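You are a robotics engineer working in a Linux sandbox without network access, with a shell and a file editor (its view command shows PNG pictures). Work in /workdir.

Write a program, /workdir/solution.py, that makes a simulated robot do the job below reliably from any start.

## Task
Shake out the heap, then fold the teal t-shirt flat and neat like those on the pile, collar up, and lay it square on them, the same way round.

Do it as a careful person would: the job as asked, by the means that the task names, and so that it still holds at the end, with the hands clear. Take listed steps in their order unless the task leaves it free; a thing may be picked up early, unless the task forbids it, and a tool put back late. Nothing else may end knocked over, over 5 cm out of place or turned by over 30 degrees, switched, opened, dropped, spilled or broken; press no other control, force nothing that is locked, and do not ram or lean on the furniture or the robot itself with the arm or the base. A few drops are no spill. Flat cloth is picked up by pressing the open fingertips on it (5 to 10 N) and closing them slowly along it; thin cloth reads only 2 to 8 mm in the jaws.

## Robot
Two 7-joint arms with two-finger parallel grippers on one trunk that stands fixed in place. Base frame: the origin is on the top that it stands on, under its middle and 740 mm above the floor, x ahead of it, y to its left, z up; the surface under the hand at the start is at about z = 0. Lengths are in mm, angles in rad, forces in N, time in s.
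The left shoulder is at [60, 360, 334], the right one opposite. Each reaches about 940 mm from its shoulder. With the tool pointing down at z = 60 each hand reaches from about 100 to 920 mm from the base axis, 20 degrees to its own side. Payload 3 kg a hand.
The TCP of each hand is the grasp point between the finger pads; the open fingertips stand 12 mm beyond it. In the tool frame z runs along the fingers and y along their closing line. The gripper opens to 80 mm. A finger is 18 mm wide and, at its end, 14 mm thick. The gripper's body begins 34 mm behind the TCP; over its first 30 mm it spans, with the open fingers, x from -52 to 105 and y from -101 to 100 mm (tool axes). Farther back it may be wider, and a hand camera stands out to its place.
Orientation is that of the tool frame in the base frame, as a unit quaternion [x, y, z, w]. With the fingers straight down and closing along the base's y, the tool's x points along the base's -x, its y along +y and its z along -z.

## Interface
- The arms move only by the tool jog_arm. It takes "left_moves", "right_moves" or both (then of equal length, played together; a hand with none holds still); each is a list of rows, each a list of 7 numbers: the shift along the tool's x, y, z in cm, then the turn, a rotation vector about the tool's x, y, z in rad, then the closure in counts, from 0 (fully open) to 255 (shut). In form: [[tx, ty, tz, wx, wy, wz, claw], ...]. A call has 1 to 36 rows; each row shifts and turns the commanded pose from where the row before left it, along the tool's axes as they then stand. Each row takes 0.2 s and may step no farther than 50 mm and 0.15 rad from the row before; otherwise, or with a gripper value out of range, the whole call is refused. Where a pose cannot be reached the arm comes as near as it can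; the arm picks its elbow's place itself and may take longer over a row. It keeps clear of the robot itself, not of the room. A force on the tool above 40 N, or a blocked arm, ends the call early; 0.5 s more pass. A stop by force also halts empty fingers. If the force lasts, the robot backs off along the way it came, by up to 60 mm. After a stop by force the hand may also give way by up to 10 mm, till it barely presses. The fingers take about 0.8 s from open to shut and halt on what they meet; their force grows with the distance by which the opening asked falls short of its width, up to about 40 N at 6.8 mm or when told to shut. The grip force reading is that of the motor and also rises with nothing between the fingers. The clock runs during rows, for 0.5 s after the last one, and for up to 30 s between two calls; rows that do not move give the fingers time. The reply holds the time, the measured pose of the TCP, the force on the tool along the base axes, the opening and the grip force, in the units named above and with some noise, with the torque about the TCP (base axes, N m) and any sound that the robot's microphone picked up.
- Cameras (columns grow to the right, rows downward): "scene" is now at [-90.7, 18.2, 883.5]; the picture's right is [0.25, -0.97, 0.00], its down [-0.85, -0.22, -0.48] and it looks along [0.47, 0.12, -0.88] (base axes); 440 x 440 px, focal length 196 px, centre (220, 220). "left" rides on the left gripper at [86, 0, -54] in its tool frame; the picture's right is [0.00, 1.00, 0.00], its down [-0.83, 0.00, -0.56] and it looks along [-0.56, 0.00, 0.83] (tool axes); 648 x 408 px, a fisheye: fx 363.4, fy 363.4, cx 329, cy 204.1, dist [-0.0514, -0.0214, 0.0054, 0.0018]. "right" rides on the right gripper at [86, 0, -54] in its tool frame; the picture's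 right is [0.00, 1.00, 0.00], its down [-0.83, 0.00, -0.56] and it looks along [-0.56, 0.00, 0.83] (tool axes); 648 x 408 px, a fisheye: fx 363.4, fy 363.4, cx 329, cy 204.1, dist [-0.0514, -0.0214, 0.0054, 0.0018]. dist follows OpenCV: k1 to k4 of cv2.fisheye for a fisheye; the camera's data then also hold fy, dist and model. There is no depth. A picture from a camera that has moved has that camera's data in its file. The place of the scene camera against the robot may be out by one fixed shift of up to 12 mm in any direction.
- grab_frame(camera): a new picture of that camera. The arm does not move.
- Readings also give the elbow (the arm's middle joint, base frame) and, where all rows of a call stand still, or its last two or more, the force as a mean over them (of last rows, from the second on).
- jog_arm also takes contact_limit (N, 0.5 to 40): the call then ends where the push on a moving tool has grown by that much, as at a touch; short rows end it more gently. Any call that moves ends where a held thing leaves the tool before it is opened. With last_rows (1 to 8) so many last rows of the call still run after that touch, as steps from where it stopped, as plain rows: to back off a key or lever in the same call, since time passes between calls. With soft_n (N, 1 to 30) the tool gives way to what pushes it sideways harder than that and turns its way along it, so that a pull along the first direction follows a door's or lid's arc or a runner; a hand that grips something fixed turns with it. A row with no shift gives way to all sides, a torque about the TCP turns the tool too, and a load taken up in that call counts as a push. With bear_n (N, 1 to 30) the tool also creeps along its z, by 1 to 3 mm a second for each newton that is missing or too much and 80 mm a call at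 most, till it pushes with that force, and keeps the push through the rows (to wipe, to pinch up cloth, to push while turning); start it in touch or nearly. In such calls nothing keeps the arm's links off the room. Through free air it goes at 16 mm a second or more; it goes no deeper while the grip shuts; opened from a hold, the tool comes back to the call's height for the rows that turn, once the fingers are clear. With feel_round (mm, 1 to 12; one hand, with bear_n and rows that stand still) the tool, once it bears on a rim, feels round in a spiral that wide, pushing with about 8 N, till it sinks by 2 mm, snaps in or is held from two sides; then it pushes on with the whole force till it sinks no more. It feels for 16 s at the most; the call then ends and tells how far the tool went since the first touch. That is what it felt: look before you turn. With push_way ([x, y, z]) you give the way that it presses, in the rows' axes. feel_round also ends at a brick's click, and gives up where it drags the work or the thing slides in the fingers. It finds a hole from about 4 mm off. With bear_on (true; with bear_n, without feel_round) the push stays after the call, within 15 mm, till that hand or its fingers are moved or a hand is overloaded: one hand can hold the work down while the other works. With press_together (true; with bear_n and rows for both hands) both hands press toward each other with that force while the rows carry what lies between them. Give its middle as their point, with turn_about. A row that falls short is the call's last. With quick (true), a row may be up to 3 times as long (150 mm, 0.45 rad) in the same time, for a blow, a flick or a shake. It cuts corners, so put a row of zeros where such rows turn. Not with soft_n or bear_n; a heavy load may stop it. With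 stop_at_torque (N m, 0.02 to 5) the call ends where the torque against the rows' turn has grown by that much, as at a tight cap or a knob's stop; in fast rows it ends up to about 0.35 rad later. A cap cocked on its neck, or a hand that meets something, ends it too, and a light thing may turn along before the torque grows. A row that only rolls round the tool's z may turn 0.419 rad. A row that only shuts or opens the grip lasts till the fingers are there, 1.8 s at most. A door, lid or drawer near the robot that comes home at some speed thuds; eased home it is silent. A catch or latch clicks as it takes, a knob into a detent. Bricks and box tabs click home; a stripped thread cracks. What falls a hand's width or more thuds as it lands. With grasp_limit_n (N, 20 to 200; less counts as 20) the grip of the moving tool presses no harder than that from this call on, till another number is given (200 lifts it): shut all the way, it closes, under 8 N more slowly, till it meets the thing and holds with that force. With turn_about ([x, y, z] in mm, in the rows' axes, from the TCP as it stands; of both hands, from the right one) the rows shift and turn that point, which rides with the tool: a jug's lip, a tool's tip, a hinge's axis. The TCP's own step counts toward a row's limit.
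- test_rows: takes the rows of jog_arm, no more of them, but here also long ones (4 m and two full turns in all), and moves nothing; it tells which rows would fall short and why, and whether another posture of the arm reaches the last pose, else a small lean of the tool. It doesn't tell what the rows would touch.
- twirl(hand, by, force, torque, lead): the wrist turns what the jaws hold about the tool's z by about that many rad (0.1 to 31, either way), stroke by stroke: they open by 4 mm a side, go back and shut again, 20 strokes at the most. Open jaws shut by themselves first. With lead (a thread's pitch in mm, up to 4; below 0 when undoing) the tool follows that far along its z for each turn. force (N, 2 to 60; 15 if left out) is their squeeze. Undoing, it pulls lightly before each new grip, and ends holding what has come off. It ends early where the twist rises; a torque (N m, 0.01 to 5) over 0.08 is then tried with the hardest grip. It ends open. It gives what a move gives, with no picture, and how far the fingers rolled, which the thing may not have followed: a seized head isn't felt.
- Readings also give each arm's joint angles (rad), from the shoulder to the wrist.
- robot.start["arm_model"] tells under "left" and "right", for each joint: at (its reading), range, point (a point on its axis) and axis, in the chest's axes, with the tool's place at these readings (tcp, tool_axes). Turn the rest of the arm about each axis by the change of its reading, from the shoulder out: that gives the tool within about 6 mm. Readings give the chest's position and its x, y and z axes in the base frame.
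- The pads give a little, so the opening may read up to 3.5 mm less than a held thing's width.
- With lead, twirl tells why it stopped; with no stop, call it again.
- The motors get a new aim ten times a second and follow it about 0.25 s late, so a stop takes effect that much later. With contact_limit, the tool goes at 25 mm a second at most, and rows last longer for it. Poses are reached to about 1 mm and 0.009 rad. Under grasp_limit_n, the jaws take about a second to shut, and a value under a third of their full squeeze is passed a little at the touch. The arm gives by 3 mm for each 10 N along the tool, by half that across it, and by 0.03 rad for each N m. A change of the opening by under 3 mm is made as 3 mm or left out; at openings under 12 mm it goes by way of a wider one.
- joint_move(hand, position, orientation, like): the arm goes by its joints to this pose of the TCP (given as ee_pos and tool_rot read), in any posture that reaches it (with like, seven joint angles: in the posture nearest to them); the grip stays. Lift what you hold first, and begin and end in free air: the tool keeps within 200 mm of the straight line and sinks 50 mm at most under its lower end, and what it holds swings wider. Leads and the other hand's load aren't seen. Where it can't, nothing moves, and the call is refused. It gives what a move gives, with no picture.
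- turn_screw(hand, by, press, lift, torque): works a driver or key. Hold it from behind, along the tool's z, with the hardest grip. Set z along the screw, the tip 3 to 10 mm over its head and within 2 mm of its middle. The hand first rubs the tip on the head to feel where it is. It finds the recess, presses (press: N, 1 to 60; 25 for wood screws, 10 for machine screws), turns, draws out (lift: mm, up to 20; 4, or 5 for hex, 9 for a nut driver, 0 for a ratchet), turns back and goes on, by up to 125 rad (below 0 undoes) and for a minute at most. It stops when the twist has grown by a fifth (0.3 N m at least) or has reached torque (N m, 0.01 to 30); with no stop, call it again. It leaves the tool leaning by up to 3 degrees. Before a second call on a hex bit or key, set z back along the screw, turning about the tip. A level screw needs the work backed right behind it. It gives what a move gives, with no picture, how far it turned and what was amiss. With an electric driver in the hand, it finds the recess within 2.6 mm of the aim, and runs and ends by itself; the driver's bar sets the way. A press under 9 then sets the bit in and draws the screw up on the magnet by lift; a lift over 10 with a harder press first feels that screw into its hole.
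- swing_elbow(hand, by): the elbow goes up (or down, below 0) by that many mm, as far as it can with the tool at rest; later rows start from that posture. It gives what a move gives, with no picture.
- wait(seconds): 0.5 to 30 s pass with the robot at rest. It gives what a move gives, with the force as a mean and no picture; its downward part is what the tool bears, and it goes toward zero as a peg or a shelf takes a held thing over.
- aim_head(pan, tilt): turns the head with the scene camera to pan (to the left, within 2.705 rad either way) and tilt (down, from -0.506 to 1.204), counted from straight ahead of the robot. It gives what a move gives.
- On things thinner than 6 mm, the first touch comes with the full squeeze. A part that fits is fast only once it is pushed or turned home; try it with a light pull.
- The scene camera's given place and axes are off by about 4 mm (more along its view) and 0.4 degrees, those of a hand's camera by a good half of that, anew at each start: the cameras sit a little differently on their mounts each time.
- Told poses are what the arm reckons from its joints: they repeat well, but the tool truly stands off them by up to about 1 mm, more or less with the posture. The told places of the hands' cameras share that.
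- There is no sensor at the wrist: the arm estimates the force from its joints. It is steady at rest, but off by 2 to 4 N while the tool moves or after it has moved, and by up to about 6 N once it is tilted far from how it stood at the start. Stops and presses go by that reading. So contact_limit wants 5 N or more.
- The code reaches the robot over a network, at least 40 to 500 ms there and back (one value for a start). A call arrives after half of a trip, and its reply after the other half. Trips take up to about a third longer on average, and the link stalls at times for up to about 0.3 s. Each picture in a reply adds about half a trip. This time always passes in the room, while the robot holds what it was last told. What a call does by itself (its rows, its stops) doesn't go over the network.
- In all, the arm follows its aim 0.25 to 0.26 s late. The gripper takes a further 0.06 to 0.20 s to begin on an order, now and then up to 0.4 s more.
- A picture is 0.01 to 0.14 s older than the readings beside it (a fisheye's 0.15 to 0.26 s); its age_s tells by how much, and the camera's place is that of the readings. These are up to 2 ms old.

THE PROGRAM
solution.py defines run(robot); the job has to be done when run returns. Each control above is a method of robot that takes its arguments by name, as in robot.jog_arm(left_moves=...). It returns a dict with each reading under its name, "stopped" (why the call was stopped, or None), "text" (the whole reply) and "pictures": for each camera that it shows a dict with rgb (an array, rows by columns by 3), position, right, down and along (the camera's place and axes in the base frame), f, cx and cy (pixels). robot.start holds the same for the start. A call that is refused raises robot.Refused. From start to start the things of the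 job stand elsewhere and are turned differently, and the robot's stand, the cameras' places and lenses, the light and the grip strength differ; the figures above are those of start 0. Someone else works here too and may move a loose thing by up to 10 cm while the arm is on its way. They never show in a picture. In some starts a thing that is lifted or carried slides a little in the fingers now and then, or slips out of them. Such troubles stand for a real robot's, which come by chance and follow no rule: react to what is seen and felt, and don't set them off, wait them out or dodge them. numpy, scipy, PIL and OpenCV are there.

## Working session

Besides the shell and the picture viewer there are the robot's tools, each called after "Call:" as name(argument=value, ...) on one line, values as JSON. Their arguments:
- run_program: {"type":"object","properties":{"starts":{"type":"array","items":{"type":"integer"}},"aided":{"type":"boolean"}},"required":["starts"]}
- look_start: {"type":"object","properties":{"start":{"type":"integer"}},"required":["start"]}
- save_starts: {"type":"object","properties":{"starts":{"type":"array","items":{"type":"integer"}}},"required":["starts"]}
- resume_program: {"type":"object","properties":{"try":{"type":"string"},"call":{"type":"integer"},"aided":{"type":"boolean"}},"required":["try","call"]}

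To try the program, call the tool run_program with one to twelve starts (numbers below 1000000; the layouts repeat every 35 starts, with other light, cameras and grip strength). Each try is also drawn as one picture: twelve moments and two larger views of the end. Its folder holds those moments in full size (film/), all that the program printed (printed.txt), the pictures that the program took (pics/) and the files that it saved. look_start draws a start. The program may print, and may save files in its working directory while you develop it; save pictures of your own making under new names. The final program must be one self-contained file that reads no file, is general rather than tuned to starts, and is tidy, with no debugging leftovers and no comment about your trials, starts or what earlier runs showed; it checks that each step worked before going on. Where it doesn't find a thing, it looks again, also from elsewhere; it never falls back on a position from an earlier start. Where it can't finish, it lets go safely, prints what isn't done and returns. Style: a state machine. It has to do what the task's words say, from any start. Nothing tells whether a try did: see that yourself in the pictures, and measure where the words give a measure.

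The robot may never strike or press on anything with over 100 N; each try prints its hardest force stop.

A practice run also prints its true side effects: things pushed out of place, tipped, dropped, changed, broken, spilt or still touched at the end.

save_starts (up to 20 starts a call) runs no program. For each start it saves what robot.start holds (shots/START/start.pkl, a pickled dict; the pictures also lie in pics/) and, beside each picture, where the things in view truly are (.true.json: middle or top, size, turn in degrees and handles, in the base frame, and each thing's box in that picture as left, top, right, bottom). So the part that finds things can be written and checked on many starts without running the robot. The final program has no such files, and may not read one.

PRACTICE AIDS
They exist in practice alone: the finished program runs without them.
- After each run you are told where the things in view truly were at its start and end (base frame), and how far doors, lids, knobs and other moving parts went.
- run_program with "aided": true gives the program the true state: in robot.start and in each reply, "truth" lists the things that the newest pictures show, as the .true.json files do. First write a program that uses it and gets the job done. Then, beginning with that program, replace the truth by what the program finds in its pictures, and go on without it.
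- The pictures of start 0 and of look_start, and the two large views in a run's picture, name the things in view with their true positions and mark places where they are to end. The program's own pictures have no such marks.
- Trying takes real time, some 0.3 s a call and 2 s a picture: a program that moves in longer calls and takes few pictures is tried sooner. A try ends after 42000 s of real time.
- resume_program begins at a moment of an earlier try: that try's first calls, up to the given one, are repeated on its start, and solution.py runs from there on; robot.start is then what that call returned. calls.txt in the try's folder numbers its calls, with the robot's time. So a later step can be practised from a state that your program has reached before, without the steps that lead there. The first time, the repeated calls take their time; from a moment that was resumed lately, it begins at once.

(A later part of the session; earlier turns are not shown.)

```bash
cd /workdir && cat src/e_strokes.py; sed -n 1,330p src/f_job.py
```

```text
# ---------------------------------------------------------------- strokes with the cloth
# Each takes an array of frames and gives, for each hand that it needs, the way points for every frame.

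PRESS = 16       # height of the TCP when the fingertips just meet flat cloth
CLEAR = 110      # height at which a hand is clear of it
TAKEN_UP = 13    # by so much a crease comes out nearer than half way between pinch and landing
MOST_SLANT = 0.4  # the fingertips can take the board along its edge by this share of their push
TOE_IN = 0.17     # fingertips that turn inward keep the side folds of the hanging shirt shut
CUFF_SPAN = 420
PACKET_SIZE = (228, 180)
LAYING = ((-150, 214), (-36, 122), (69, 42), (89, 26), (109, 51), (109, 116))  # the hands' way along and above the pile
OPEN_SIDE = (0.0, BODY_WIDTH / 2)
FOLDED_SIDE = (0.015, 83)  # slope and half width at the hem: narrower there, as the lower half lies hidden


def flip_stroke(frames, start, end, closing, land, parts):
    """Pinch at start, carry the cloth over in an arch to end and leave it there."""
    start, end, closing = to_world(frames, *start), to_world(frames, *end), frames[:, 2] + closing
    half = (end - start) / 2
    arch = [(start + half * (1 - np.cos(t)), PRESS + (land - PRESS) * t / np.pi + 0.65 * norm(half) * np.sin(t), closing)
            for t in np.linspace(0, np.pi, parts + 1)]
    beyond = end + 18 * unit(half)
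    return stroke((start, CLEAR, closing), *arch, (beyond, land + 25, closing), (beyond, CLEAR, closing))


def brush_strokes(frames, sign):
    """Hold the far shoulder down and sweep outward over a sleeve, just above flat cloth."""
    held, start, end = (to_world(frames, along, sign * out) for along, out in ((350, -100), (340, 70), (300, 245)))
    closing = frames[:, 2] + sign * 0.25
    return [stroke(*((held, height, frames[:, 2]) for height in (CLEAR, PRESS, PRESS, CLEAR))),
            stroke((start, CLEAR, closing), (start, PRESS + 3, closing), (end, PRESS + 1, closing), (end, CLEAR, closing))]


def side_strokes(frames, sign, corner, sleeve, wider=0, parts=3):
    """Fold one side in; corner and sleeve are (along, out to that side)."""
    strokes = []
    for (along, out), land in ((corner, 26), (sleeve, 32)):
        half_way = np.polyval(FOLDED_SIDE, along) + wider + TAKEN_UP
        strokes.append(flip_stroke(frames, (along, sign * out), (along, sign * (2 * half_way - out)), np.pi / 2, land, parts))
    return strokes


def side_turns(sign):
    return [(0, sign * np.pi / 4), (0, -sign * np.pi / 4)]


def half_strokes(frames, grips, crease, parts=4):
    """Fold the hem up about a crease; grips are (along, across)."""
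    return [flip_stroke(frames, (along, across), (2 * (crease - 8) - along, 1.06 * across), 0, 42, parts) for along, across in grips]


def lay_strokes(frames, grips, closing, lift, start, end):
    """Take two grips from where they are, let the cloth hang between them and lay it out.

    start and end are (along, height, half span) in the frames; the first grip ends on their right.
    """
    middle, line = np.mean(grips, 0), bearing(grips[0] - grips[1])
    turn = wrap(frames[:, 2] - np.pi / 2 - line)
    over = to_world(frames, start[0], 0)
    stops = [(middle + share * (over - middle), height, line + share * turn,
              (1 - share) * norm(grips[0] - grips[1]) / 2 + share * start[2], share * turn)
             for share, height in ((0.15, 0.4 * lift), (0.45, 0.85 * lift), (0.75, lift), (1, lift))]
    for share in (0, 0.33, 0.67, 1):
        along, height, span = np.add(start, share * np.subtract(end, start))
        stops.append((to_world(frames, along, 0), height, line + turn, span, turn))
    strokes = []
    for grip, angle, side in zip(grips, closing, (1, -1)):
        way = [(place + side * np.asarray(span)[..., None] * heading(across), height, angle + turned)
               for place, height, across, span, turned in stops]
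        away = way[-1][0] + 20 * np.sign(end[0] - start[0]) * heading(frames[:, 2])
        strokes.append(stroke((grip, CLEAR, angle), (grip, PRESS, angle), *way, (away, 50, angle + turn), (away, CLEAR, angle + turn)))
    return strokes


def turn_over_strokes(frames, grips, closing):
    """Hang the shirt from the left and right corner of its hem and lay it on its other face."""
    span = min(norm(grips[0] - grips[1]) + 15, BODY_WIDTH - 18) / 2
    return lay_strokes(frames, grips, [closing] * 2, 480, (BODY_LENGTH + 20, 440, span), (14, 22, span))


def hem_turns():
    return [(0, -np.pi / 4, np.pi / 2), (0, np.pi / 4, np.pi / 2)]


def carry_strokes(packets, piles, width=PACKET_SIZE[1]):
    """Hang the folded shirt from the corners of its fold and lay it on the pile, collar first.

    A packet's frame starts in the middle of its fold and points to its collar.
    """
    packets, piles = np.broadcast_arrays(packets, piles)
    lifted = np.c_[to_world(packets, 170, 0), packets[:, 2]]
    over = np.c_[to_world(piles, LAYING[0][0], 0), packets[:, 2] + wrap(piles[:, 2] - packets[:, 2])]
    piles = np.c_[piles[:, :2], over[:, 2]]
    stops = [(packets, 10, CLEAR), (packets, 10, PRESS + 7), (packets, 60, 150),
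             *((lifted + share * (over - lifted), 0, PILE_TOP + PILE_SIZE[0] + 50) for share in (0, 0.33, 0.67, 1)),
             *((piles, along, PILE_TOP + height) for along, height in LAYING)]
    strokes = []
    for sign in (1, -1):
        path = stroke(*((to_world(frames, along, sign * (width / 2 - 18)), height, frames[:, 2]) for frames, along, height in stops))
        path[:, 2:, 4] = -sign * TOE_IN
        strokes.append(path)
    return strokes


def board_push(pile, goal, hands):
    """The score, the hand and the poses of the best way to slide the pile's board toward a frame beside it.

    Both fingertips push against its edge, and the hand leans away from the pile.
    """
    ahead, aside = to_frame(pile, goal[:2])
    sign, slant = np.sign(aside), np.clip(ahead / abs(aside), -MOST_SLANT, MOST_SLANT)
    start = -BOARD_SIZE[1] / 2 - 10
    end = start + abs(aside)
    stops = [(start - 25, 170), (start - 25, 30), (start - 25, 16.5), (end, 16.5), (end - 25, 26), (end - 40, 170)]
    options = []
    for hand, half_turns in itertools.product(hands, range(-3, 4)):
        camera_ahead = half_turns % 2
        yaw, lean = pile[2] + np.pi * (sign / 2 + half_turns), 0.55 if camera_ahead else -0.4
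        poses = np.array([[*to_world(board_under(pile), slant * gone, sign * gone), height, yaw, lean, 0] for gone, height in stops])
        slack = arm_shape(hand, poses, lambda points: ENOUGH + points[..., 2])[1].min()
        options.append((min(slack, 15) + 2 - 4 * camera_ahead, hand, poses))
    return max(options, key=lambda option: option[0])


# ---------------------------------------------------------------- the job
# Outlines of one half of the shirt: (along, across, how far that point has to lie inside the table's edge).

LINE_OUTLINE = [(10, 0, 20), (50, 90, 20), (180, 90, 0), (320, 60, 0)]
SPREAD_OUTLINE = [(0, 0, 35), (0, 160, 35), (150, 160, 0), (300, 215, -20), (330, 100, -20), (330, 0, -20)]
FLAT_OUTLINE = [(0, 0, 10), (0, 160, 15), (125, 160, -10), (ARMPIT, 195, -15), (*CUFF, -10), (380, 160, -15),
                (BODY_LENGTH, 50, -15), (BODY_LENGTH, 0, -15)]
HOPELESS = -65


class Job:
    def __init__(self, robot):
        self.robot = robot
        self.arms = Arms(robot, self.above_pile)
        self.pile = None          # frame: its middle, pointing from the collar to the fold
        self.pile_print = None    # the middle of the print, in that frame
        self.home = None          # where the pile belongs, while its board is slid aside
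        self.aside = None         # where the pile leaves room for folding
        self.hands = HANDS        # the hand on the side away from the pile comes first
        self.table = self.room = None
        self.places = None        # frames where the shirt can be folded, and their scores
        self.where = None         # about where the shirt is
        self.cloth = None         # the last look at it
        self.spread_at = None     # the frame at which it has just been spread
        self.frame = None         # its frame, once it lies flat
        self.brushed = []         # the sides whose sleeve has been brushed out, once for each time
        self.folded = []          # the sides that are folded in
        self.packet = None        # frame and width of the folded shirt
        self.tip_way = 0.0        # the way in which the tip pointed that one hand holds
        self.counts = collections.Counter()
        self.shunned = []         # pinches after which something went wrong
        self.last_check = self.survey
        self.missing, self.trouble = "the shirt is not folded", "none"

    # ------------------------------------------------------------ looking

    def above_pile(self, points):
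        """How far points of a hand are clear of the table and the pile, counted double; an overlap counts more."""
        if self.pile is None:
            return 2 * points[..., 2]
        clear = np.maximum(beside(self.pile, PILE_SIZE, points), points[..., 2] - PILE_TOP + 4)
        return np.minimum(2 * clear, 5 * clear)

    def room_at(self, points):
        return self.table.sample(self.room, points)

    def photograph(self, centre, height):
        """A picture from above a place, by a hand that holds nothing."""
        arms, options = self.arms, []
        free = [hand for hand in HANDS if not arms.holds(hand)]
        for hand, yaw, lower, aside, back in itertools.product(free, (0, 0.4, -0.4), (0, 60, 120), (0, 80, 160), (0, 100)):
            pose = np.array([centre[0] + 25 - back, centre[1] + aside * SIDE[hand], height - lower, yaw, 0.45 - back / height, 0])
            pose[:3] -= CAMERA_MOUNT @ tool_axes(pose)
            other = OTHER[hand]
            balls, slack = arm_shape(hand, pose, self.above_pile)
            others, _ = arm_shape(other, PARKED[other] if other in free else arms.pose[other], self.above_pile)
            cost = 10 * abs(yaw) + (lower + aside + 2 * back) / 8 + norm(pose[:3] - arms.pose[hand][:3]) / 200
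            options.append((min(slack, clearance(balls, others), ENOUGH) - cost, hand, pose))
        _, hand, pose = max(options, key=lambda option: option[0])
        with contextlib.suppress(FellShort):
            arms.travel({h: pose if h == hand else PARKED[h] for h in free}, claw=0)
        if len(free) == 2:
            arms.straighten(free)
        return self.robot.grab_frame(camera=hand)["pictures"][hand]

    def overview(self):
        """The whole table in the scene camera, with the arms out of the way."""
        self.arms.travel(PARKED, claw=0)
        self.robot.aim_head(pan=0.0, tilt=0.95)
        return [self.robot.grab_frame(camera="scene")["pictures"]["scene"]]

    def shirt_in(self, cameras, centre, reach, step=2.0):
        """The largest piece of teal that is not the pile, or None."""
        plan = Plan(cameras, centre, reach, 5.0, step)
        corners = box(self.pile, *np.add(PILE_SIZE, 24))
        hidden = [corners]
        for camera in cameras:
            eye = np.asarray(camera["position"])
            hidden.append(eye[:2] + (corners - eye[:2]) * (eye[2] - 5) / (eye[2] - PILE_TOP))
        pile = plan.inside(cv2.convexHull(np.vstack(hidden).astype(np.float32))[:, 0])
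        blobs = plan.blobs(plan.teal & ~pile & (self.room_at(plan.points) > -150), 2500)
        return Cloth(plan, blobs[0]) if blobs else None

    def look(self, height=600, whole=True):
        """Look at the shirt; again from elsewhere if it is not, or not wholly, in the picture."""
        cameras, centre = [], self.where
        for _ in range(3):
            cameras.append(self.photograph(centre, height))
            cloth = self.shirt_in(cameras, self.where, 430)
            if cloth is None:
                if not whole:
                    break
                afar = self.shirt_in(self.overview(), (400, 0), 800, 5.0)
                if afar is None:
                    break
                cameras, centre, self.where = [], afar.middle, afar.middle
                continue
            cut = cloth.mask & cloth.plan.grown(~cloth.plan.seen, 6)
            if not whole or not cut.any():
                break
            centre = (cloth.middle + cloth.plan.points[cut].mean(0)) / 2
        if cloth is None:
            raise Trouble("the shirt is not to be seen")
        self.cloth, self.where = cloth, (cloth.outline.min(0) + cloth.outline.max(0)) / 2
        return cloth

    def look_at_pile(self, near, top):
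        """From above a place: the plan, the outline of the nearest pile and the middle of the print on it, or None."""
        plan = Plan([self.photograph(near, 450)], near, 300, top - 12, 1.5)
        blobs = [plan.hull(blob) for blob in plan.blobs(plan.teal, 12000)]
        blob = min(blobs, key=lambda blob: norm(plan.points[blob].mean(0) - near), default=None)
        if blob is None or plan.area(plan.print_on(blob)) < 1500:
            return None
        return plan, plan.outline(blob), plan.points[plan.print_on(blob)].mean(0)

    def find_pile(self, near, top=PILE_TOP, leeway=15):
        """Measure the pile, if it is about there and of its size; tell whether it was."""
        for _ in range(2):
            sight = self.look_at_pile(near, top)
            if sight is None:
                return False
            _, outline, gears = sight
            near = outline.mean(0)
            frame, *size = fit_box(outline, bearing(gears - near))
            if abs(np.subtract(size, PILE_SIZE)).max() < leeway:
                self.pile, self.pile_print = frame, to_frame(frame, gears)
                return True
        return False

    # ------------------------------------------------------------ choosing places and hands

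    def fit(self, frames, outline):
        """Above 0 for frames at which an outline lies well on the table and clear of the pile, else below."""
        outline = np.r_[outline, np.add(outline[1:], outline[:-1]) / 2]
        along, across, margin = np.r_[outline, outline * (1, -1, 1)].T
        points = to_world(frames[:, None], along, across)
        inner = to_world(frames[:, None], along, across / 3)
        room = np.minimum(self.room_at(points) - margin, beside(self.pile, PILE_SIZE, np.array([points, inner])).min(0) - 35)
        return (np.interp(room.min(-1), (-1000, 0, 35), (-1000, 0, 12)) + 0.8 * np.minimum(room - 30, 0).mean(-1)
                - 0.03 * norm(points.mean(1) - (420, 0)))

    def slack(self, paths, **options):
        """How well the arms can make each candidate among strokes."""
        return best_hold(paths, self.above_pile, shunned=self.shunned, **options)[0]

    def choose(self, paths, bonus=0, least=-15, **options):
        """The best candidate among strokes, as its number and the poses of the hands that take part."""
        scores, poses = best_hold(paths, self.above_pile, shunned=self.shunned, **options)
        best = np.argmax(scores + bonus)
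        if scores[best] < least:
            raise OutOfReach("the arms cannot reach")
        return best, {hand: way[best] for hand, way in poses.items() if not np.isnan(way[best]).any()}

    def prepare(self, paths, **options):
        """Choose the hands' poses for a stroke and go to its start; choose anew where the robot could not follow."""
        for leeway in (12, 16, 22, 30):
            _, stops = self.choose(paths, least=-40, **options)
            self.arms.hover(stops)
            short = self.arms.rehearse(stops, leeway + 12 * self.counts["in a row"])
            if not short:
                return stops
            self.shunned.append({hand: stops[hand][1] for hand in short})
        raise OutOfReach("the arms cannot follow the way")

    def pile_wanted(self, packet=None, outline=None):
        """Where the pile has to be for both hands to lay the shirt on it: where it is, or more to its right."""
        shifts, slants = np.array([(0, 0), *itertools.product(range(40, 440, 20), (0, MOST_SLANT))]).T
        piles = slid(self.pile, -shifts, slants)
        paths = [path[:, 6:] for path in carry_strokes(piles, piles)] if packet is None else carry_strokes(packet, piles)
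        scores = np.minimum(best_hold(paths, lambda points: 2 * points[..., 2], hands=HANDS)[0], 18)
        scores[0] -= 40 * self.counts["balks"]
        scores[1:] -= 6 + 8 * self.counts["pushes"] - np.minimum(self.room_at(piles[1:, :2]) - 100, 0)
        if packet is not None:
            struck = np.array([beside(board_under(pile), BOARD_SIZE, outline).min() < 8 for pile in piles[1:]])
            scores[1:][np.logical_or.accumulate(struck.reshape(-1, 2)).ravel()] = -np.inf
        return piles[np.argmax(scores - 0.04 * shifts - 25 * slants)]

    def folding_slack(self, frames):
        """How well the arms reach every fold of a shirt that lies flat at these frames."""
        length, width = PACKET_SIZE
        fold = BODY_LENGTH - length
        pile = self.pile_wanted()
        carry = carry_strokes(np.c_[to_world(frames, fold, 0), frames[:, 2]], pile)
        packet = to_world(frames[:, None], np.linspace(fold, BODY_LENGTH, 5).repeat(2), np.tile((0.5, -0.5), 5) * width)
        scores = [np.minimum(2 * beside(board_under(pile), BOARD_SIZE, packet).min(-1) - 40, ENOUGH),
                  self.slack([path[:, :8] for path in carry], hands=HANDS),
                  self.slack(half_strokes(frames, [(10, 66), (10, -66)], fold)) + 8,
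                  *(self.slack(side_strokes(frames, sign, (14, 146), (330, 205)), turns=side_turns(sign)) for sign in (1, -1))]
        return np.min(scores, 0) + 0.05 * (np.sum(scores, 0) - len(scores) * ENOUGH)

    def hem_slack(self, frames):
        """How well the arms can lay a shirt out by its hem at these frames."""
        stops = ((BODY_LENGTH + 20, 480), (230, 230), (14, 22))
        paths = [stroke(*[(to_world(frames, along, across), height, frames[:, 2]) for along, height in stops])
                 for across in (146, -146)]
        return self.slack(paths)

    def find_places(self):
        """Where the shirt can be laid flat so that every fold is in reach."""
        def arms_for(frames):
            slack = np.minimum(self.hem_slack(frames), self.folding_slack(frames))
            return np.minimum(slack, 5 + slack / 2)

        frames, scores = search(lambda frames: self.fit(frames, FLAT_OUTLINE) - 2 * abs(frames[:, 2] - self.pile[2]),
                                arms_for, self.pile[2] + np.radians(np.arange(-90, 91, 10)))
        good = scores > scores[0] - 12
        self.places = frames[good], scores[good]
        return scores[0]

    def room_wanted(self):
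        """Where the pile leaves room for folding: where it is or, on a tight table, slid aside."""
        pile = aside = self.pile
        for farther in slid(pile, np.arange(40, 210, 10)):
            if self.room_at(box(farther, *PILE_SIZE)).min() < -15 or board_push(farther, pile, HANDS)[0] < 5:
                break
            aside = farther
        here = there = self.find_places()
        if here < -8 and aside is not pile:
            self.pile = aside
            there = self.find_places()
            self.pile = pile
        if max(here, there) < HOPELESS:
            raise OutOfReach("the table has no room for folding that the arms can reach")
        return aside if there > here + 8 else pile

    def hem_corner(self, sign):
        """Where to pinch the hem's corner on one side, in the shirt's frame."""
        local = to_frame(self.frame, self.cloth.outline)
        local = local[local[:, 0] < 120]
        return local[np.argmax(sign * local[:, 1] - local[:, 0])] + (4, -14 * sign)

    def sleeve_tip(self, sign):
        """The middle of the outermost piece of outline of one sleeve, in the shirt's frame."""
        local = to_frame(self.frame, self.cloth.outline)
        local = local[local[:, 0] > ARMPIT - 40]
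        return local[sign * local[:, 1] > (sign * local[:, 1]).max() - 22].mean(0)

    def crumpled_sleeve(self):
        """The side of a sleeve that is still to be brushed out, or 0."""
        short = [sign for sign in (1, -1) if abs(self.sleeve_tip(sign)[1]) < CUFF[1] - 26 and self.brushed.count(sign) < 2]
        return short[0] if short else 0

    def edges(self, sign, along):
        return self.cloth.side(self.frame, sign, along)

    def too_wide(self, sign):
        """By how much a folded side lies too far out, at places along the part that will be on top."""
        along = np.arange(170, 370, 10)
        return self.edges(sign, along) - np.polyval(FOLDED_SIDE, along)

    # ------------------------------------------------------------ moves that several states share

    def holder(self, height=0):
        """A hand that holds the shirt above this height, or None."""
        return next((hand for hand in self.hands if self.arms.holds(hand) and self.arms.pose[hand][2] > height), None)

    def take_tip(self, reach):
        """Pinch the shirt with one hand where reach is greatest along its outline, or at the next best tip."""
        cloth = self.cloth
        reach = reach + np.minimum(self.room_at(cloth.outline), 0) + 4 * np.minimum(beside(self.pile, PILE_SIZE, cloth.outline) - 60, 0)
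        for least in (0, 0, 0, -20, -20, -20):
            tip, way = cloth.tip(reach)
            grip = (tip - 22 * way)[None]
            path = stroke((grip, 170, bearing(way)), (grip, PRESS, bearing(way)), (grip, 330, bearing(way)))
            for hand in self.hands if self.room_at(grip) > 10 else ():
                with contextlib.suppress(OutOfReach):
                    self.arms.pinch(self.choose([path], least=least, turns=[(0, 0.5, -0.5)], hands=[hand])[1], 40)
                    self.tip_way = bearing(way)
                    return
            reach[norm(cloth.outline - tip) < 70] = -np.inf
        raise OutOfReach("no tip of the shirt is in reach")

    def lay(self, stops, hanging, step=46.0):
        """Lift the cloth by the first way points until it hangs still, lay it out and let go."""
        self.arms.move(part(stops, 0, hanging), step=step, rest=3)
        self.arms.check_hold(stops)
        self.put_down(part(stops, hanging), step)

    def flip(self, paths, turns, opening, thickness=LEAST_GRIP):
        """Pinch the cloth, carry it over and leave it there."""
        stops = self.prepare(paths, turns=turns)
        self.arms.pinch(stops, opening, thickness)
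        self.put_down(part(stops, 2), 32.0)

    def put_down(self, stops, step):
        """Take the cloth through these way points but the last two, by which the hands leave it."""
        self.arms.move(part(stops, 0, -2), step=step)
        self.arms.check_hold(stops)
        self.arms.let_go(part(stops, -2))
        self.counts["in a row"] = 0

    def slide_board(self, goal):
        """Push the board with a free hand until the pile is at this frame."""
        arms = self.arms
        free = [hand for hand in HANDS if not arms.holds(hand)]
        score, hand, poses = board_push(self.pile, goal, free)
        if score < -40:
            raise OutOfReach("the pile's board is out of reach")
        arms.travel({h: poses[0] if h == hand else PARKED[h] for h in free}, claw=0)
        arms.move({hand: poses[1:2]}, step=30.0)
        arms.move({hand: poses[2:3]}, step=6.0)
        if self.home is None:
            self.home = self.pile
        arms.move({hand: poses[3:4]}, step=12.0, rest=1)
        self.pile = goal
        arms.move({hand: poses[4:]}, step=25.0)

    def hold_high(self, hand, place):
        """Let the shirt hang free from one hand, as near above a place as the arm likes."""
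        self.arms.travel({OTHER[hand]: PARKED[OTHER[hand]]}, claw=0)
        held = self.arms.pose[hand]
        places = place + np.array(list(itertools.product((0, 60, -60), repeat=2)))
        closing = held[3] + np.pi / 2 + bearing(places - SHOULDER[hand][:2]) - bearing(held[:2] - SHOULDER[hand][:2])
        path = stroke(*((held[:2], height, held[3] + np.pi / 2) for height in (max(held[2], 250), 520)), (places, 560, closing))
        self.arms.move(self.choose([path], -0.1 * norm(places - place), -60, hands=[hand], held=self.arms.pose)[1])
        self.arms.check_hold([hand])

    # ------------------------------------------------------------ states: shaking out

    def survey(self):
        """Find the pile, the heap and the free part of the table."""
        self.table = plan = Plan(self.overview(), (400, 0), 800, 0.0, 5.0)
        blobs = [blob for blob in plan.blobs(plan.teal, 8000) if 100 < plan.points[blob].mean(0)[0] < 800][:2]
        blobs.sort(key=lambda blob: -plan.area(plan.print_on(plan.hull(blob))))
        for pile, heap in itertools.permutations(blobs, 2):
            if self.find_pile(plan.points[pile].mean(0)):
                self.where = plan.points[heap].mean(0)
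                self.room = find_room(plan, heap, beside(board_under(self.pile), BOARD_SIZE, plan.points) < 20)
```

```bash
cd /workdir && sed -n 331,740p src/f_job.py
```

```text
                self.aside = self.room_wanted()
                self.hands = sorted(HANDS, key=lambda hand: SIDE[hand] * self.pile[1])
                return self.pick_up
        raise Trouble("the heap and the pile are not both to be seen")

    def pick_up(self):
        """Pinch the tip that sticks out farthest."""
        self.last_check = self.pick_up
        cloth = self.look()
        self.take_tip(norm(cloth.outline - cloth.middle))
        return self.make_room

    def make_room(self):
        """If the pile is in the way, hold the shirt up with one hand and slide the board aside with the other."""
        arms = self.arms
        if abs(to_frame(self.pile, self.aside[:2])[1]) > 25:
            hand = self.holder()
            yaw = arms.pose[hand][3]
            self.hold_high(hand, to_world(self.pile, 0, -460))
            self.tip_way += arms.pose[hand][3] - yaw
            goal, self.aside = self.aside, self.pile
            self.slide_board(goal)
            self.find_pile(self.pile[:2])
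            self.aside = self.pile
        self.find_places()
        return self.shake

    def shake(self):
        """Shake the shirt out from one hand and draw it along the table, so that its far tip shows."""
        arms = self.arms
        self.counts["regrips"] = 0
        hand = self.holder()
        held = arms.pose[hand]
        out = held[:2] - SHOULDER[hand][:2]
        start = held[:2] + max(330 - norm(out), 0) * unit(out)
        closing = self.tip_way + wrap(held[3] + np.pi / 2 - self.tip_way, np.pi)

        def draw(frames):
            along = closing + wrap(frames[:, 2] + np.pi - closing)
            return stroke((start, max(held[2], 250), closing), (frames[:, :2], 610, along), (frames[:, :2], 480, along),
                          (to_world(frames, 200, 0), 305, along), (to_world(frames, 400, 0), 130, along))

        def arms_for(frames):
            line = draw(frames)
            tip = stroke(*[(to_world(frames, 60, across), PRESS, frames[:, 2]) for across in (0, -80, 0, 80, 0)])
            drawn = self.slack([line], hands=[hand], held=arms.pose)
            met = self.slack([line[:, [-1] * 5], tip], turns=[[0], (0, 0.6, -0.6)], hands=[hand, OTHER[hand]])
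            return np.minimum(drawn, met) - 8 * abs(wrap(frames[:, 2] - SIDE[hand] * np.pi / 2))

        self.last_check = self.pick_up
        frames, _ = search(lambda frames: self.fit(frames, LINE_OUTLINE), arms_for,
                           SIDE[hand] * np.pi / 2 + np.radians(np.arange(-60, 61, 15)))
        way = self.choose([draw(frames[:1])], least=-35, hands=[hand], held=arms.pose)[1][hand]
        arms.travel({OTHER[hand]: PARKED[OTHER[hand]]}, claw=0)
        arms.move({hand: way[:2]})
        arms.jerk([hand], 70)
        arms.check_hold([hand])
        arms.move({hand: way[2:]})
        self.where = to_world(frames[0], 100, 0)
        return self.take_far_tip

    def take_far_tip(self):
        """Pinch the tip farthest from the holding hand, on its slimmer side: a sleeve rather than the hem."""
        arms = self.arms
        holder = self.holder()
        hand, held = OTHER[holder], arms.pose[holder]
        cloth = self.look(430, whole=False)
        line = np.r_[held[:2], bearing(cloth.middle - held[:2])]
        along, across = to_frame(line, cloth.outline).T
        line[:2], _ = cloth.tip(along - 0.3 * abs(across))
        sign = min((1, -1), key=lambda sign: cloth.side(line, sign, (-60, -75, -90)).sum())
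        grip = to_world(line, -20, sign * np.clip(cloth.side(line, sign, [-20]) - 12, 0, 25))
        path = stroke((grip, CLEAR, line[2]), (grip, PRESS + 2, line[2]))
        kept = stroke(*[(held[None, :2], held[2], held[3] + np.pi / 2)] * 2)
        _, stops = self.choose([kept, path], turns=[[0], (0, 0.6, -0.6)], hands=[holder, hand])
        arms.pinch({hand: stops[hand]}, 40)
        if norm(line[:2] - held[:2]) > 320:
            return self.spread
        arms.release([holder])  # the shirt hung short, so this hand had it somewhere in the middle
        self.tip_way = line[2]
        return self.shake

    def spread(self):
        """Stretch the shirt between both hands, shake it so that it unrolls, and lay it down."""
        arms = self.arms
        grips = [arms.pose[hand][:2] for hand in HANDS]
        closing = [arms.pose[hand][3] + np.pi / 2 for hand in HANDS]
        wanted = self.places[0][0, 2] + np.pi
        span = min(1.2 * norm(arms.pose["left"][:3] - arms.pose["right"][:3]), CUFF_SPAN) / 2

        def strokes(frames):
            return [path[:, 2:] for path in lay_strokes(frames, grips, closing, 380, (-27, 320, span), (310, 35, span - 5))]

        def arms_for(frames):
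            corners = [stroke(*[(to_world(frames, 14, across), PRESS, frames[:, 2])] * 2) for across in (-146, 146)]
            return np.minimum(self.slack(strokes(frames), hands=HANDS, held=arms.pose),
                              self.slack(corners, turns=hem_turns(), hands=HANDS)) - 15 * abs(wrap(frames[:, 2] - wanted))

        frames, _ = search(lambda frames: self.fit(frames, SPREAD_OUTLINE), arms_for, wanted + np.radians(np.arange(-60, 61, 10)))
        self.last_check, self.where, self.counts["turnovers"] = self.assess, to_world(frames[0], 170, 0), 0
        _, stops = self.choose(strokes(frames[:1]), least=-50, hands=HANDS, held=arms.pose)
        arms.move(part(stops, 0, 4))
        arms.pull_taut(10)
        arms.move(part(stops, 3, 4))
        arms.jerk(HANDS, 110)
        self.lay(part(stops, 3), 1)
        self.spread_at = frames[0]
        return self.assess

    def assess(self):
        """See how far the shirt lies open, and go on from there."""
        self.last_check, self.folded, self.counts["tucks"] = self.assess, [], 0
        cloth, turnovers = self.look(), self.counts["turnovers"]
        frame, misfit = cloth.find_hem()
        if misfit > 8:
            return self.regrip if self.spread_at is not None and self.counts["regrips"] < 2 else self.pick_up
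        self.frame = frame
        collar = cloth.collar(self.frame)[:, 0].max()
        shoulders = cloth.end(self.frame, 1, (-130, -90, 90, 130)) - collar + (47, 27, 27, 47)
        short = max(BODY_LENGTH - 10 - collar, -shoulders.min(), 2.5 * misfit)
        sleeves = [abs(self.sleeve_tip(sign)[1]) for sign in (1, -1)]
        twisted = turnovers and max(sleeves) < BODY_WIDTH / 2 - 5  # the seams are not at the sides
        again = self.pick_up if twisted or turnovers > 4 + cloth.print_shows else self.turn_over
        if cloth.print_shows or short > 16 + turnovers:
            return again
        if self.folding_slack(self.frame[None]) < min(-15, self.places[1][0] - 20) - 4 * turnovers:
            return again
        self.spread_at = None
        if self.crumpled_sleeve():
            return self.brush_sleeve
        return again if min(sleeves) < BODY_WIDTH / 2 - 9 else self.fold_side

    def brush_sleeve(self):
        """Hold the shirt down with one hand and brush out a sleeve that lies folded back with the other."""
        arms = self.arms
        self.brushed.append(self.crumpled_sleeve())
        try:
            stops = self.prepare(brush_strokes(self.frame[None], self.brushed[-1]), turns=[(0, 0.6, -0.6), [0]])
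        except OutOfReach:
            return self.assess
        holder, brush = sorted(HANDS, key=lambda hand: norm(stops[hand][2] - stops[hand][1]))
        arms.touch_down({holder: stops[holder]}, claw_for(36))
        arms.move({holder: raised(arms.pose[holder], [-PRESS_DEPTH]), brush: stops[brush][1:2]}, claw_for(36), step=20.0, rest=1)
        arms.move({brush: stops[brush][2:3]}, step=14.0)
        arms.move(part(stops, 3))
        return self.assess

    def regrip(self):
        """The two grips were not both cuffs: find a cuff among the tips that hung down, and take it."""
        cloth = self.cloth
        along, across = to_frame(self.spread_at, cloth.outline).T
        self.spread_at = None
        self.counts["regrips"] += 1
        ends = [cloth.tip(sign * across + 0.7 * along) for sign in (1, -1)]
        notch, tips = cloth.notch(along < 260)
        if notch > 31:  # it hung from collar and hem, folded lengthwise; the sleeves hang shorter than the hem
            cuff = min(tips, key=lambda tip: min(norm(tip - end) for end, _ in ends))
            self.take_tip(-norm(cloth.outline - cuff))
            return self.make_room
        if along.min() > 100:
            return self.pick_up
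        cuff = cloth.tip(0.25 * abs(across) - along)  # it hung from a cuff and the hem, and the other cuff lowest
        other = max(ends, key=lambda end: norm(end[0] - cuff[0]))
        paths = [stroke(*(((tip - 18 * way)[None], height, bearing(way)) for height in (CLEAR, PRESS))) for tip, way in (cuff, other)]
        try:
            _, stops = self.choose(paths, least=-10, turns=[(0, 0.6, -0.6)] * 2)
        except OutOfReach:
            self.take_tip(-norm(cloth.outline - cuff[0]))
            return self.make_room
        self.arms.pinch(stops, 40)
        return self.spread

    def turn_over(self):
        """Hang the shirt from its hem and lay it out on its other face: chest down at a place for folding."""
        self.spread_at = None
        grips = [to_world(self.frame, *self.hem_corner(sign)) for sign in (1, -1)]
        chest_up = self.cloth.print_shows or not self.counts["turnovers"]
        frames, scores = self.places
        reachable = self.slack(turn_over_strokes(frames, grips, self.frame[2]), turns=hem_turns()) > -15
        if chest_up and reachable.any():
            frames, scores = frames[reachable], scores[reachable]
        else:
            wanted = frames[0, 2] + (0 if chest_up else np.pi)

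            def arms_for(frames):
                slack = self.slack(turn_over_strokes(frames, grips, self.frame[2]), turns=hem_turns())
                return np.minimum(slack, 25) - 25 * abs(wrap(frames[:, 2] - wanted))

            frames, scores = search(lambda frames: self.fit(frames, FLAT_OUTLINE), arms_for,
                                    self.frame[2] + np.radians(np.arange(80, 281, 10)))
            frames, scores = frames[:1], scores[:1]
        try:
            best, stops = self.choose(turn_over_strokes(frames, grips, self.frame[2]), 3 * scores, turns=hem_turns())
        except OutOfReach:
            return self.pick_up
        self.arms.pinch(stops, 30)
        self.counts["turnovers"] += 1
        self.brushed = []
        self.where = to_world(frames[best], BODY_LENGTH / 2, 0)
        self.lay(part(stops, 2), 4)
        return self.assess

    # ------------------------------------------------------------ states: folding

    def fold_side(self):
        """Fold one side of the body in, with its sleeve."""
        frame = self.frame
        sign = -self.folded[0] if self.folded else 1 if to_frame(frame, self.pile[:2])[1] > 0 else -1
        along, out = self.sleeve_tip(sign) * (1, sign) - (0, 8)
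        sleeve = (along, out) if out > BODY_WIDTH / 2 + 15 else (CUFF[0], self.edges(sign, CUFF[:1])[0] - 13)
        corner = 16, np.median(self.edges(sign, (40, 50, 60))) - 13
        wider = np.clip(-0.6 * np.median(self.too_wide(-sign)), -10, 10) if self.folded else 4
        self.flip(side_strokes(frame[None], sign, corner, sleeve, wider, 10), side_turns(sign), 36)
        self.folded.append(sign)
        return self.check_sides

    def check_sides(self):
        """See that the folded sides are straight and that no sleeve sticks out."""
        self.last_check = self.check_sides
        cloth = self.look()
        if np.ptp(to_frame(self.frame, cloth.outline)[:, 0]) < PACKET_SIZE[0] + 25:
            return self.check_packet
        sides = {-self.folded[0]: OPEN_SIDE} if len(self.folded) == 1 else dict.fromkeys((1, -1), FOLDED_SIDE)
        self.frame = cloth.squared(self.frame, sides)
        errors = [self.too_wide(sign) for sign in self.folded]
        if np.percentile(np.abs([*errors, sum(errors)]), 75, axis=1).max() > 20:
            return self.assess
        if cloth.collar(self.frame)[:, 0].max() < BODY_LENGTH - 45:
            return self.assess
        if self.stray() is not None:
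            return self.tuck if self.counts["tucks"] < 4 else self.assess
        return self.fold_half if len(self.folded) == 2 else self.fold_side

    def stray(self):
        """The point of a sleeve that sticks out past a folded side, or None."""
        along = np.arange(200, 370, 4)
        for sign in self.folded:
            edges = self.edges(sign, along)
            if edges.max() > np.median(self.edges(sign, np.arange(120, 230, 10))) + 17:
                return along[edges > edges.max() - 3].mean(), sign * edges.max()
        return None

    def tuck(self):
        """Turn a stray sleeve in."""
        self.counts["tucks"] += 1
        along, across = self.stray()
        path = flip_stroke(self.frame[None], (along, across - 7 * np.sign(across)), (along, 25 * np.sign(across)), 0, 48, 8)
        path[:, 1, 2] += 4
        self.flip([path], [(0, 0.4, -0.4)], 30)
        return self.check_sides

    def fold_half(self):
        """Fold the hem up to the shoulders."""
        cloth, frame = self.cloth, self.frame
        crease = cloth.collar(frame)[:, 0].max() - PACKET_SIZE[0]
        corners = [sign * (np.median(self.edges(sign, (25, 35, 45))) - 17) for sign in (1, -1)]
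        paths = half_strokes(frame[None], [(cloth.end(frame, -1, [across])[0] + 10, across) for across in corners], crease, 14)
        for path in paths:
            path[:, 1, 2] += 3
        self.flip(paths, [(0, 0.4, -0.4)] * 2, 42, thickness=2.8)
        self.where = to_world(frame, crease + PACKET_SIZE[0] / 2, 0)
        return self.check_packet

    def check_packet(self):
        """Measure the pile anew, and see that the folded shirt is of its size."""
        self.last_check = self.check_packet
        if not self.find_pile(self.pile[:2]):
            raise Trouble("the pile is not to be seen")
        cloth = self.look(450)
        frame, *size = fit_box(cloth.outline, self.frame[2])
        if abs(np.subtract(size, PILE_SIZE)).max() > 25:
            return self.pick_up
        self.frame = frame
        fold = np.median(cloth.end(frame, -1, np.arange(-70, 71, 10)))
        left, right = (np.median(self.edges(sign, fold + np.arange(20, 50, 5))) for sign in (1, -1))
        self.packet = np.r_[to_world(frame, fold, (left - right) / 2), frame[2]], left + right
        self.missing = "the folded shirt is not on the pile"
        return self.bring_pile

    # ------------------------------------------------------------ states: onto the pile

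    def bring_pile(self):
        """Slide the pile's board nearer, unless both hands reach over it."""
        goal = self.pile_wanted(self.packet[0], self.cloth.outline)
        if np.allclose(goal, self.pile):
            return self.carry
        self.counts["pushes"] += 1
        self.counts["balks"], self.shunned = 0, []
        self.slide_board(goal)
        return self.check_packet

    def carry(self):
        """Lift the folded shirt by the corners of its fold and lay it on the pile, chest up."""
        frame, width = self.packet
        self.counts["balks"] += 1
        stops = self.prepare(carry_strokes(frame[None], self.pile[None], width), hands=HANDS)
        self.counts["balks"] = self.counts["pushes"] = self.counts["gropes"] = 0
        self.arms.pinch(stops, 60, thickness=4.5)
        self.last_check = self.check_pile
        self.lay(part(stops, 2), 5, 30.0)
        self.counts["carries"] += 1
        return self.check_pile

    def fault_on_pile(self):
        """What is wrong with the shirt on the pile, or None."""
        prints, necks = [], []
        for sign in (1, -1):  # what droops over a side shows only from straight above that side
            sight = self.look_at_pile(to_world(self.pile, -70, sign * PILE_SIZE[1] / 2), PILE_TOP + 24)
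            if sight is None:
                return "the shirt does not lie chest up on the pile"
            outline, gears = (to_frame(self.pile, points) for points in sight[1:])
            if abs(outline[:, 0]).max() > PILE_SIZE[0] / 2 + 21 or (sign * outline[:, 1]).max() > PILE_SIZE[1] / 2 + 17:
                return "the shirt sticks out over the pile's edge"
            prints.append(gears)
            necks.append(abs(sight[0].neck(self.pile)[1]))
        if abs(np.mean(prints, 0) - self.pile_print).max() > 22 or min(necks) > 24:
            return "the shirt does not lie square on the pile"
        return None

    def check_pile(self):
        """See that the shirt has left the table and lies square on the pile, with nothing sticking out."""
        self.last_check = self.check_pile
        astray = self.shirt_in(self.overview(), (400, 0), 800, 5.0)
        if astray is not None and astray.area > 12000:
            self.where, self.missing = astray.middle, "the shirt is not folded"
            return self.pick_up
        self.missing = self.fault_on_pile()
        if self.missing and self.counts["carries"] < 3:
            return self.take_off
        return self.return_pile

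    def take_off(self):
        """Take the shirt off the pile to begin anew, feeling for it at one place after another."""
        spots = ((88, -62), (30, 0), (-60, -65), (-60, 65), (88, 62))
        grip = to_world(self.pile[None], *spots[self.counts["gropes"] % len(spots)])
        self.counts["gropes"] += 1
        path = stroke((grip, PILE_TOP + CLEAR, self.pile[2]), (grip, PILE_TOP + 36, self.pile[2]))
        hand = max(self.hands, key=lambda hand: min(self.slack([path], hands=[hand])[0], 0))
        self.arms.pinch(self.prepare([path], hands=[hand]), 40)
        self.where, self.tip_way, self.missing = self.pile[:2], self.pile[2] + np.pi, "the shirt is not folded"
        return self.make_room

    def return_pile(self):
        """Slide the board back to where it was, and take the hands away."""
        self.last_check = self.return_pile
        if self.home is not None and abs(to_frame(self.pile, self.home[:2])[1]) > 20:
            self.slide_board(self.home)
            self.find_pile(self.home[:2], PILE_TOP + 24, 30)
            return self.return_pile
        self.home = None
        self.arms.travel(PARKED, claw=0)
        return None

    # ------------------------------------------------------------ states: when something goes wrong

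    def set_down(self):
        """Open the hands and lift them clear; a shirt that hangs from them is first lowered onto the free table."""
        arms, holder = self.arms, self.holder(120)
        if holder:
            with contextlib.suppress(Trouble):
                arms.release([OTHER[holder]])
                self.where = to_world(self.places[0][0], BODY_LENGTH / 2, 0)
                self.hold_high(holder, self.where)
                arms.move({holder: raised(arms.pose[holder], [100 - arms.pose[holder][2]])})
        arms.release(HANDS)

    def recover(self):
        """Keep one hand's hold if the shirt hangs from it; else open the hands, lift them clear and look again."""
        arms, holder = self.arms, self.holder(120)
        self.counts.update(["troubles", "in a row"])
        stuck = self.counts["in a row"] % 3 == 0
        self.shunned.append(arms.last_pinch)
        arms.last_pinch = {}
        if holder and not stuck:
            arms.release([OTHER[holder]])
            self.tip_way = arms.pose[holder][3] + np.pi / 2
            return self.make_room
        self.set_down()
        for hand in HANDS:
            arms.go_upright(hand, PARKED[hand])
        if stuck and self.last_check in (self.assess, self.check_sides, self.check_packet):
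            return self.pick_up
        return self.last_check

    def give_up(self):
        self.last_check = self.give_up
        self.set_down()
        return self.return_pile

    def work(self, state, most_steps, most_troubles):
        """Run the states from this one on; tell whether they came to their end."""
        self.counts["troubles"] = 0
        for _ in range(most_steps):
            try:
                state = state()
            except (Trouble, self.robot.Refused) as trouble:
                state, self.trouble = self.recover, str(trouble)
            if state is None or self.counts["troubles"] > most_troubles:
                break
        return state is None


def run(robot):
    job = Job(robot)
    if not job.work(job.survey, MOST_STEPS, MOST_TROUBLES):
        job.work(job.give_up, 8, 2)
    if job.missing:
        print(f"Not done: {job.missing}. Last trouble: {job.trouble}.")
    if job.home is not None:
        print("Not done: the pile's board is not back in its place.")
```

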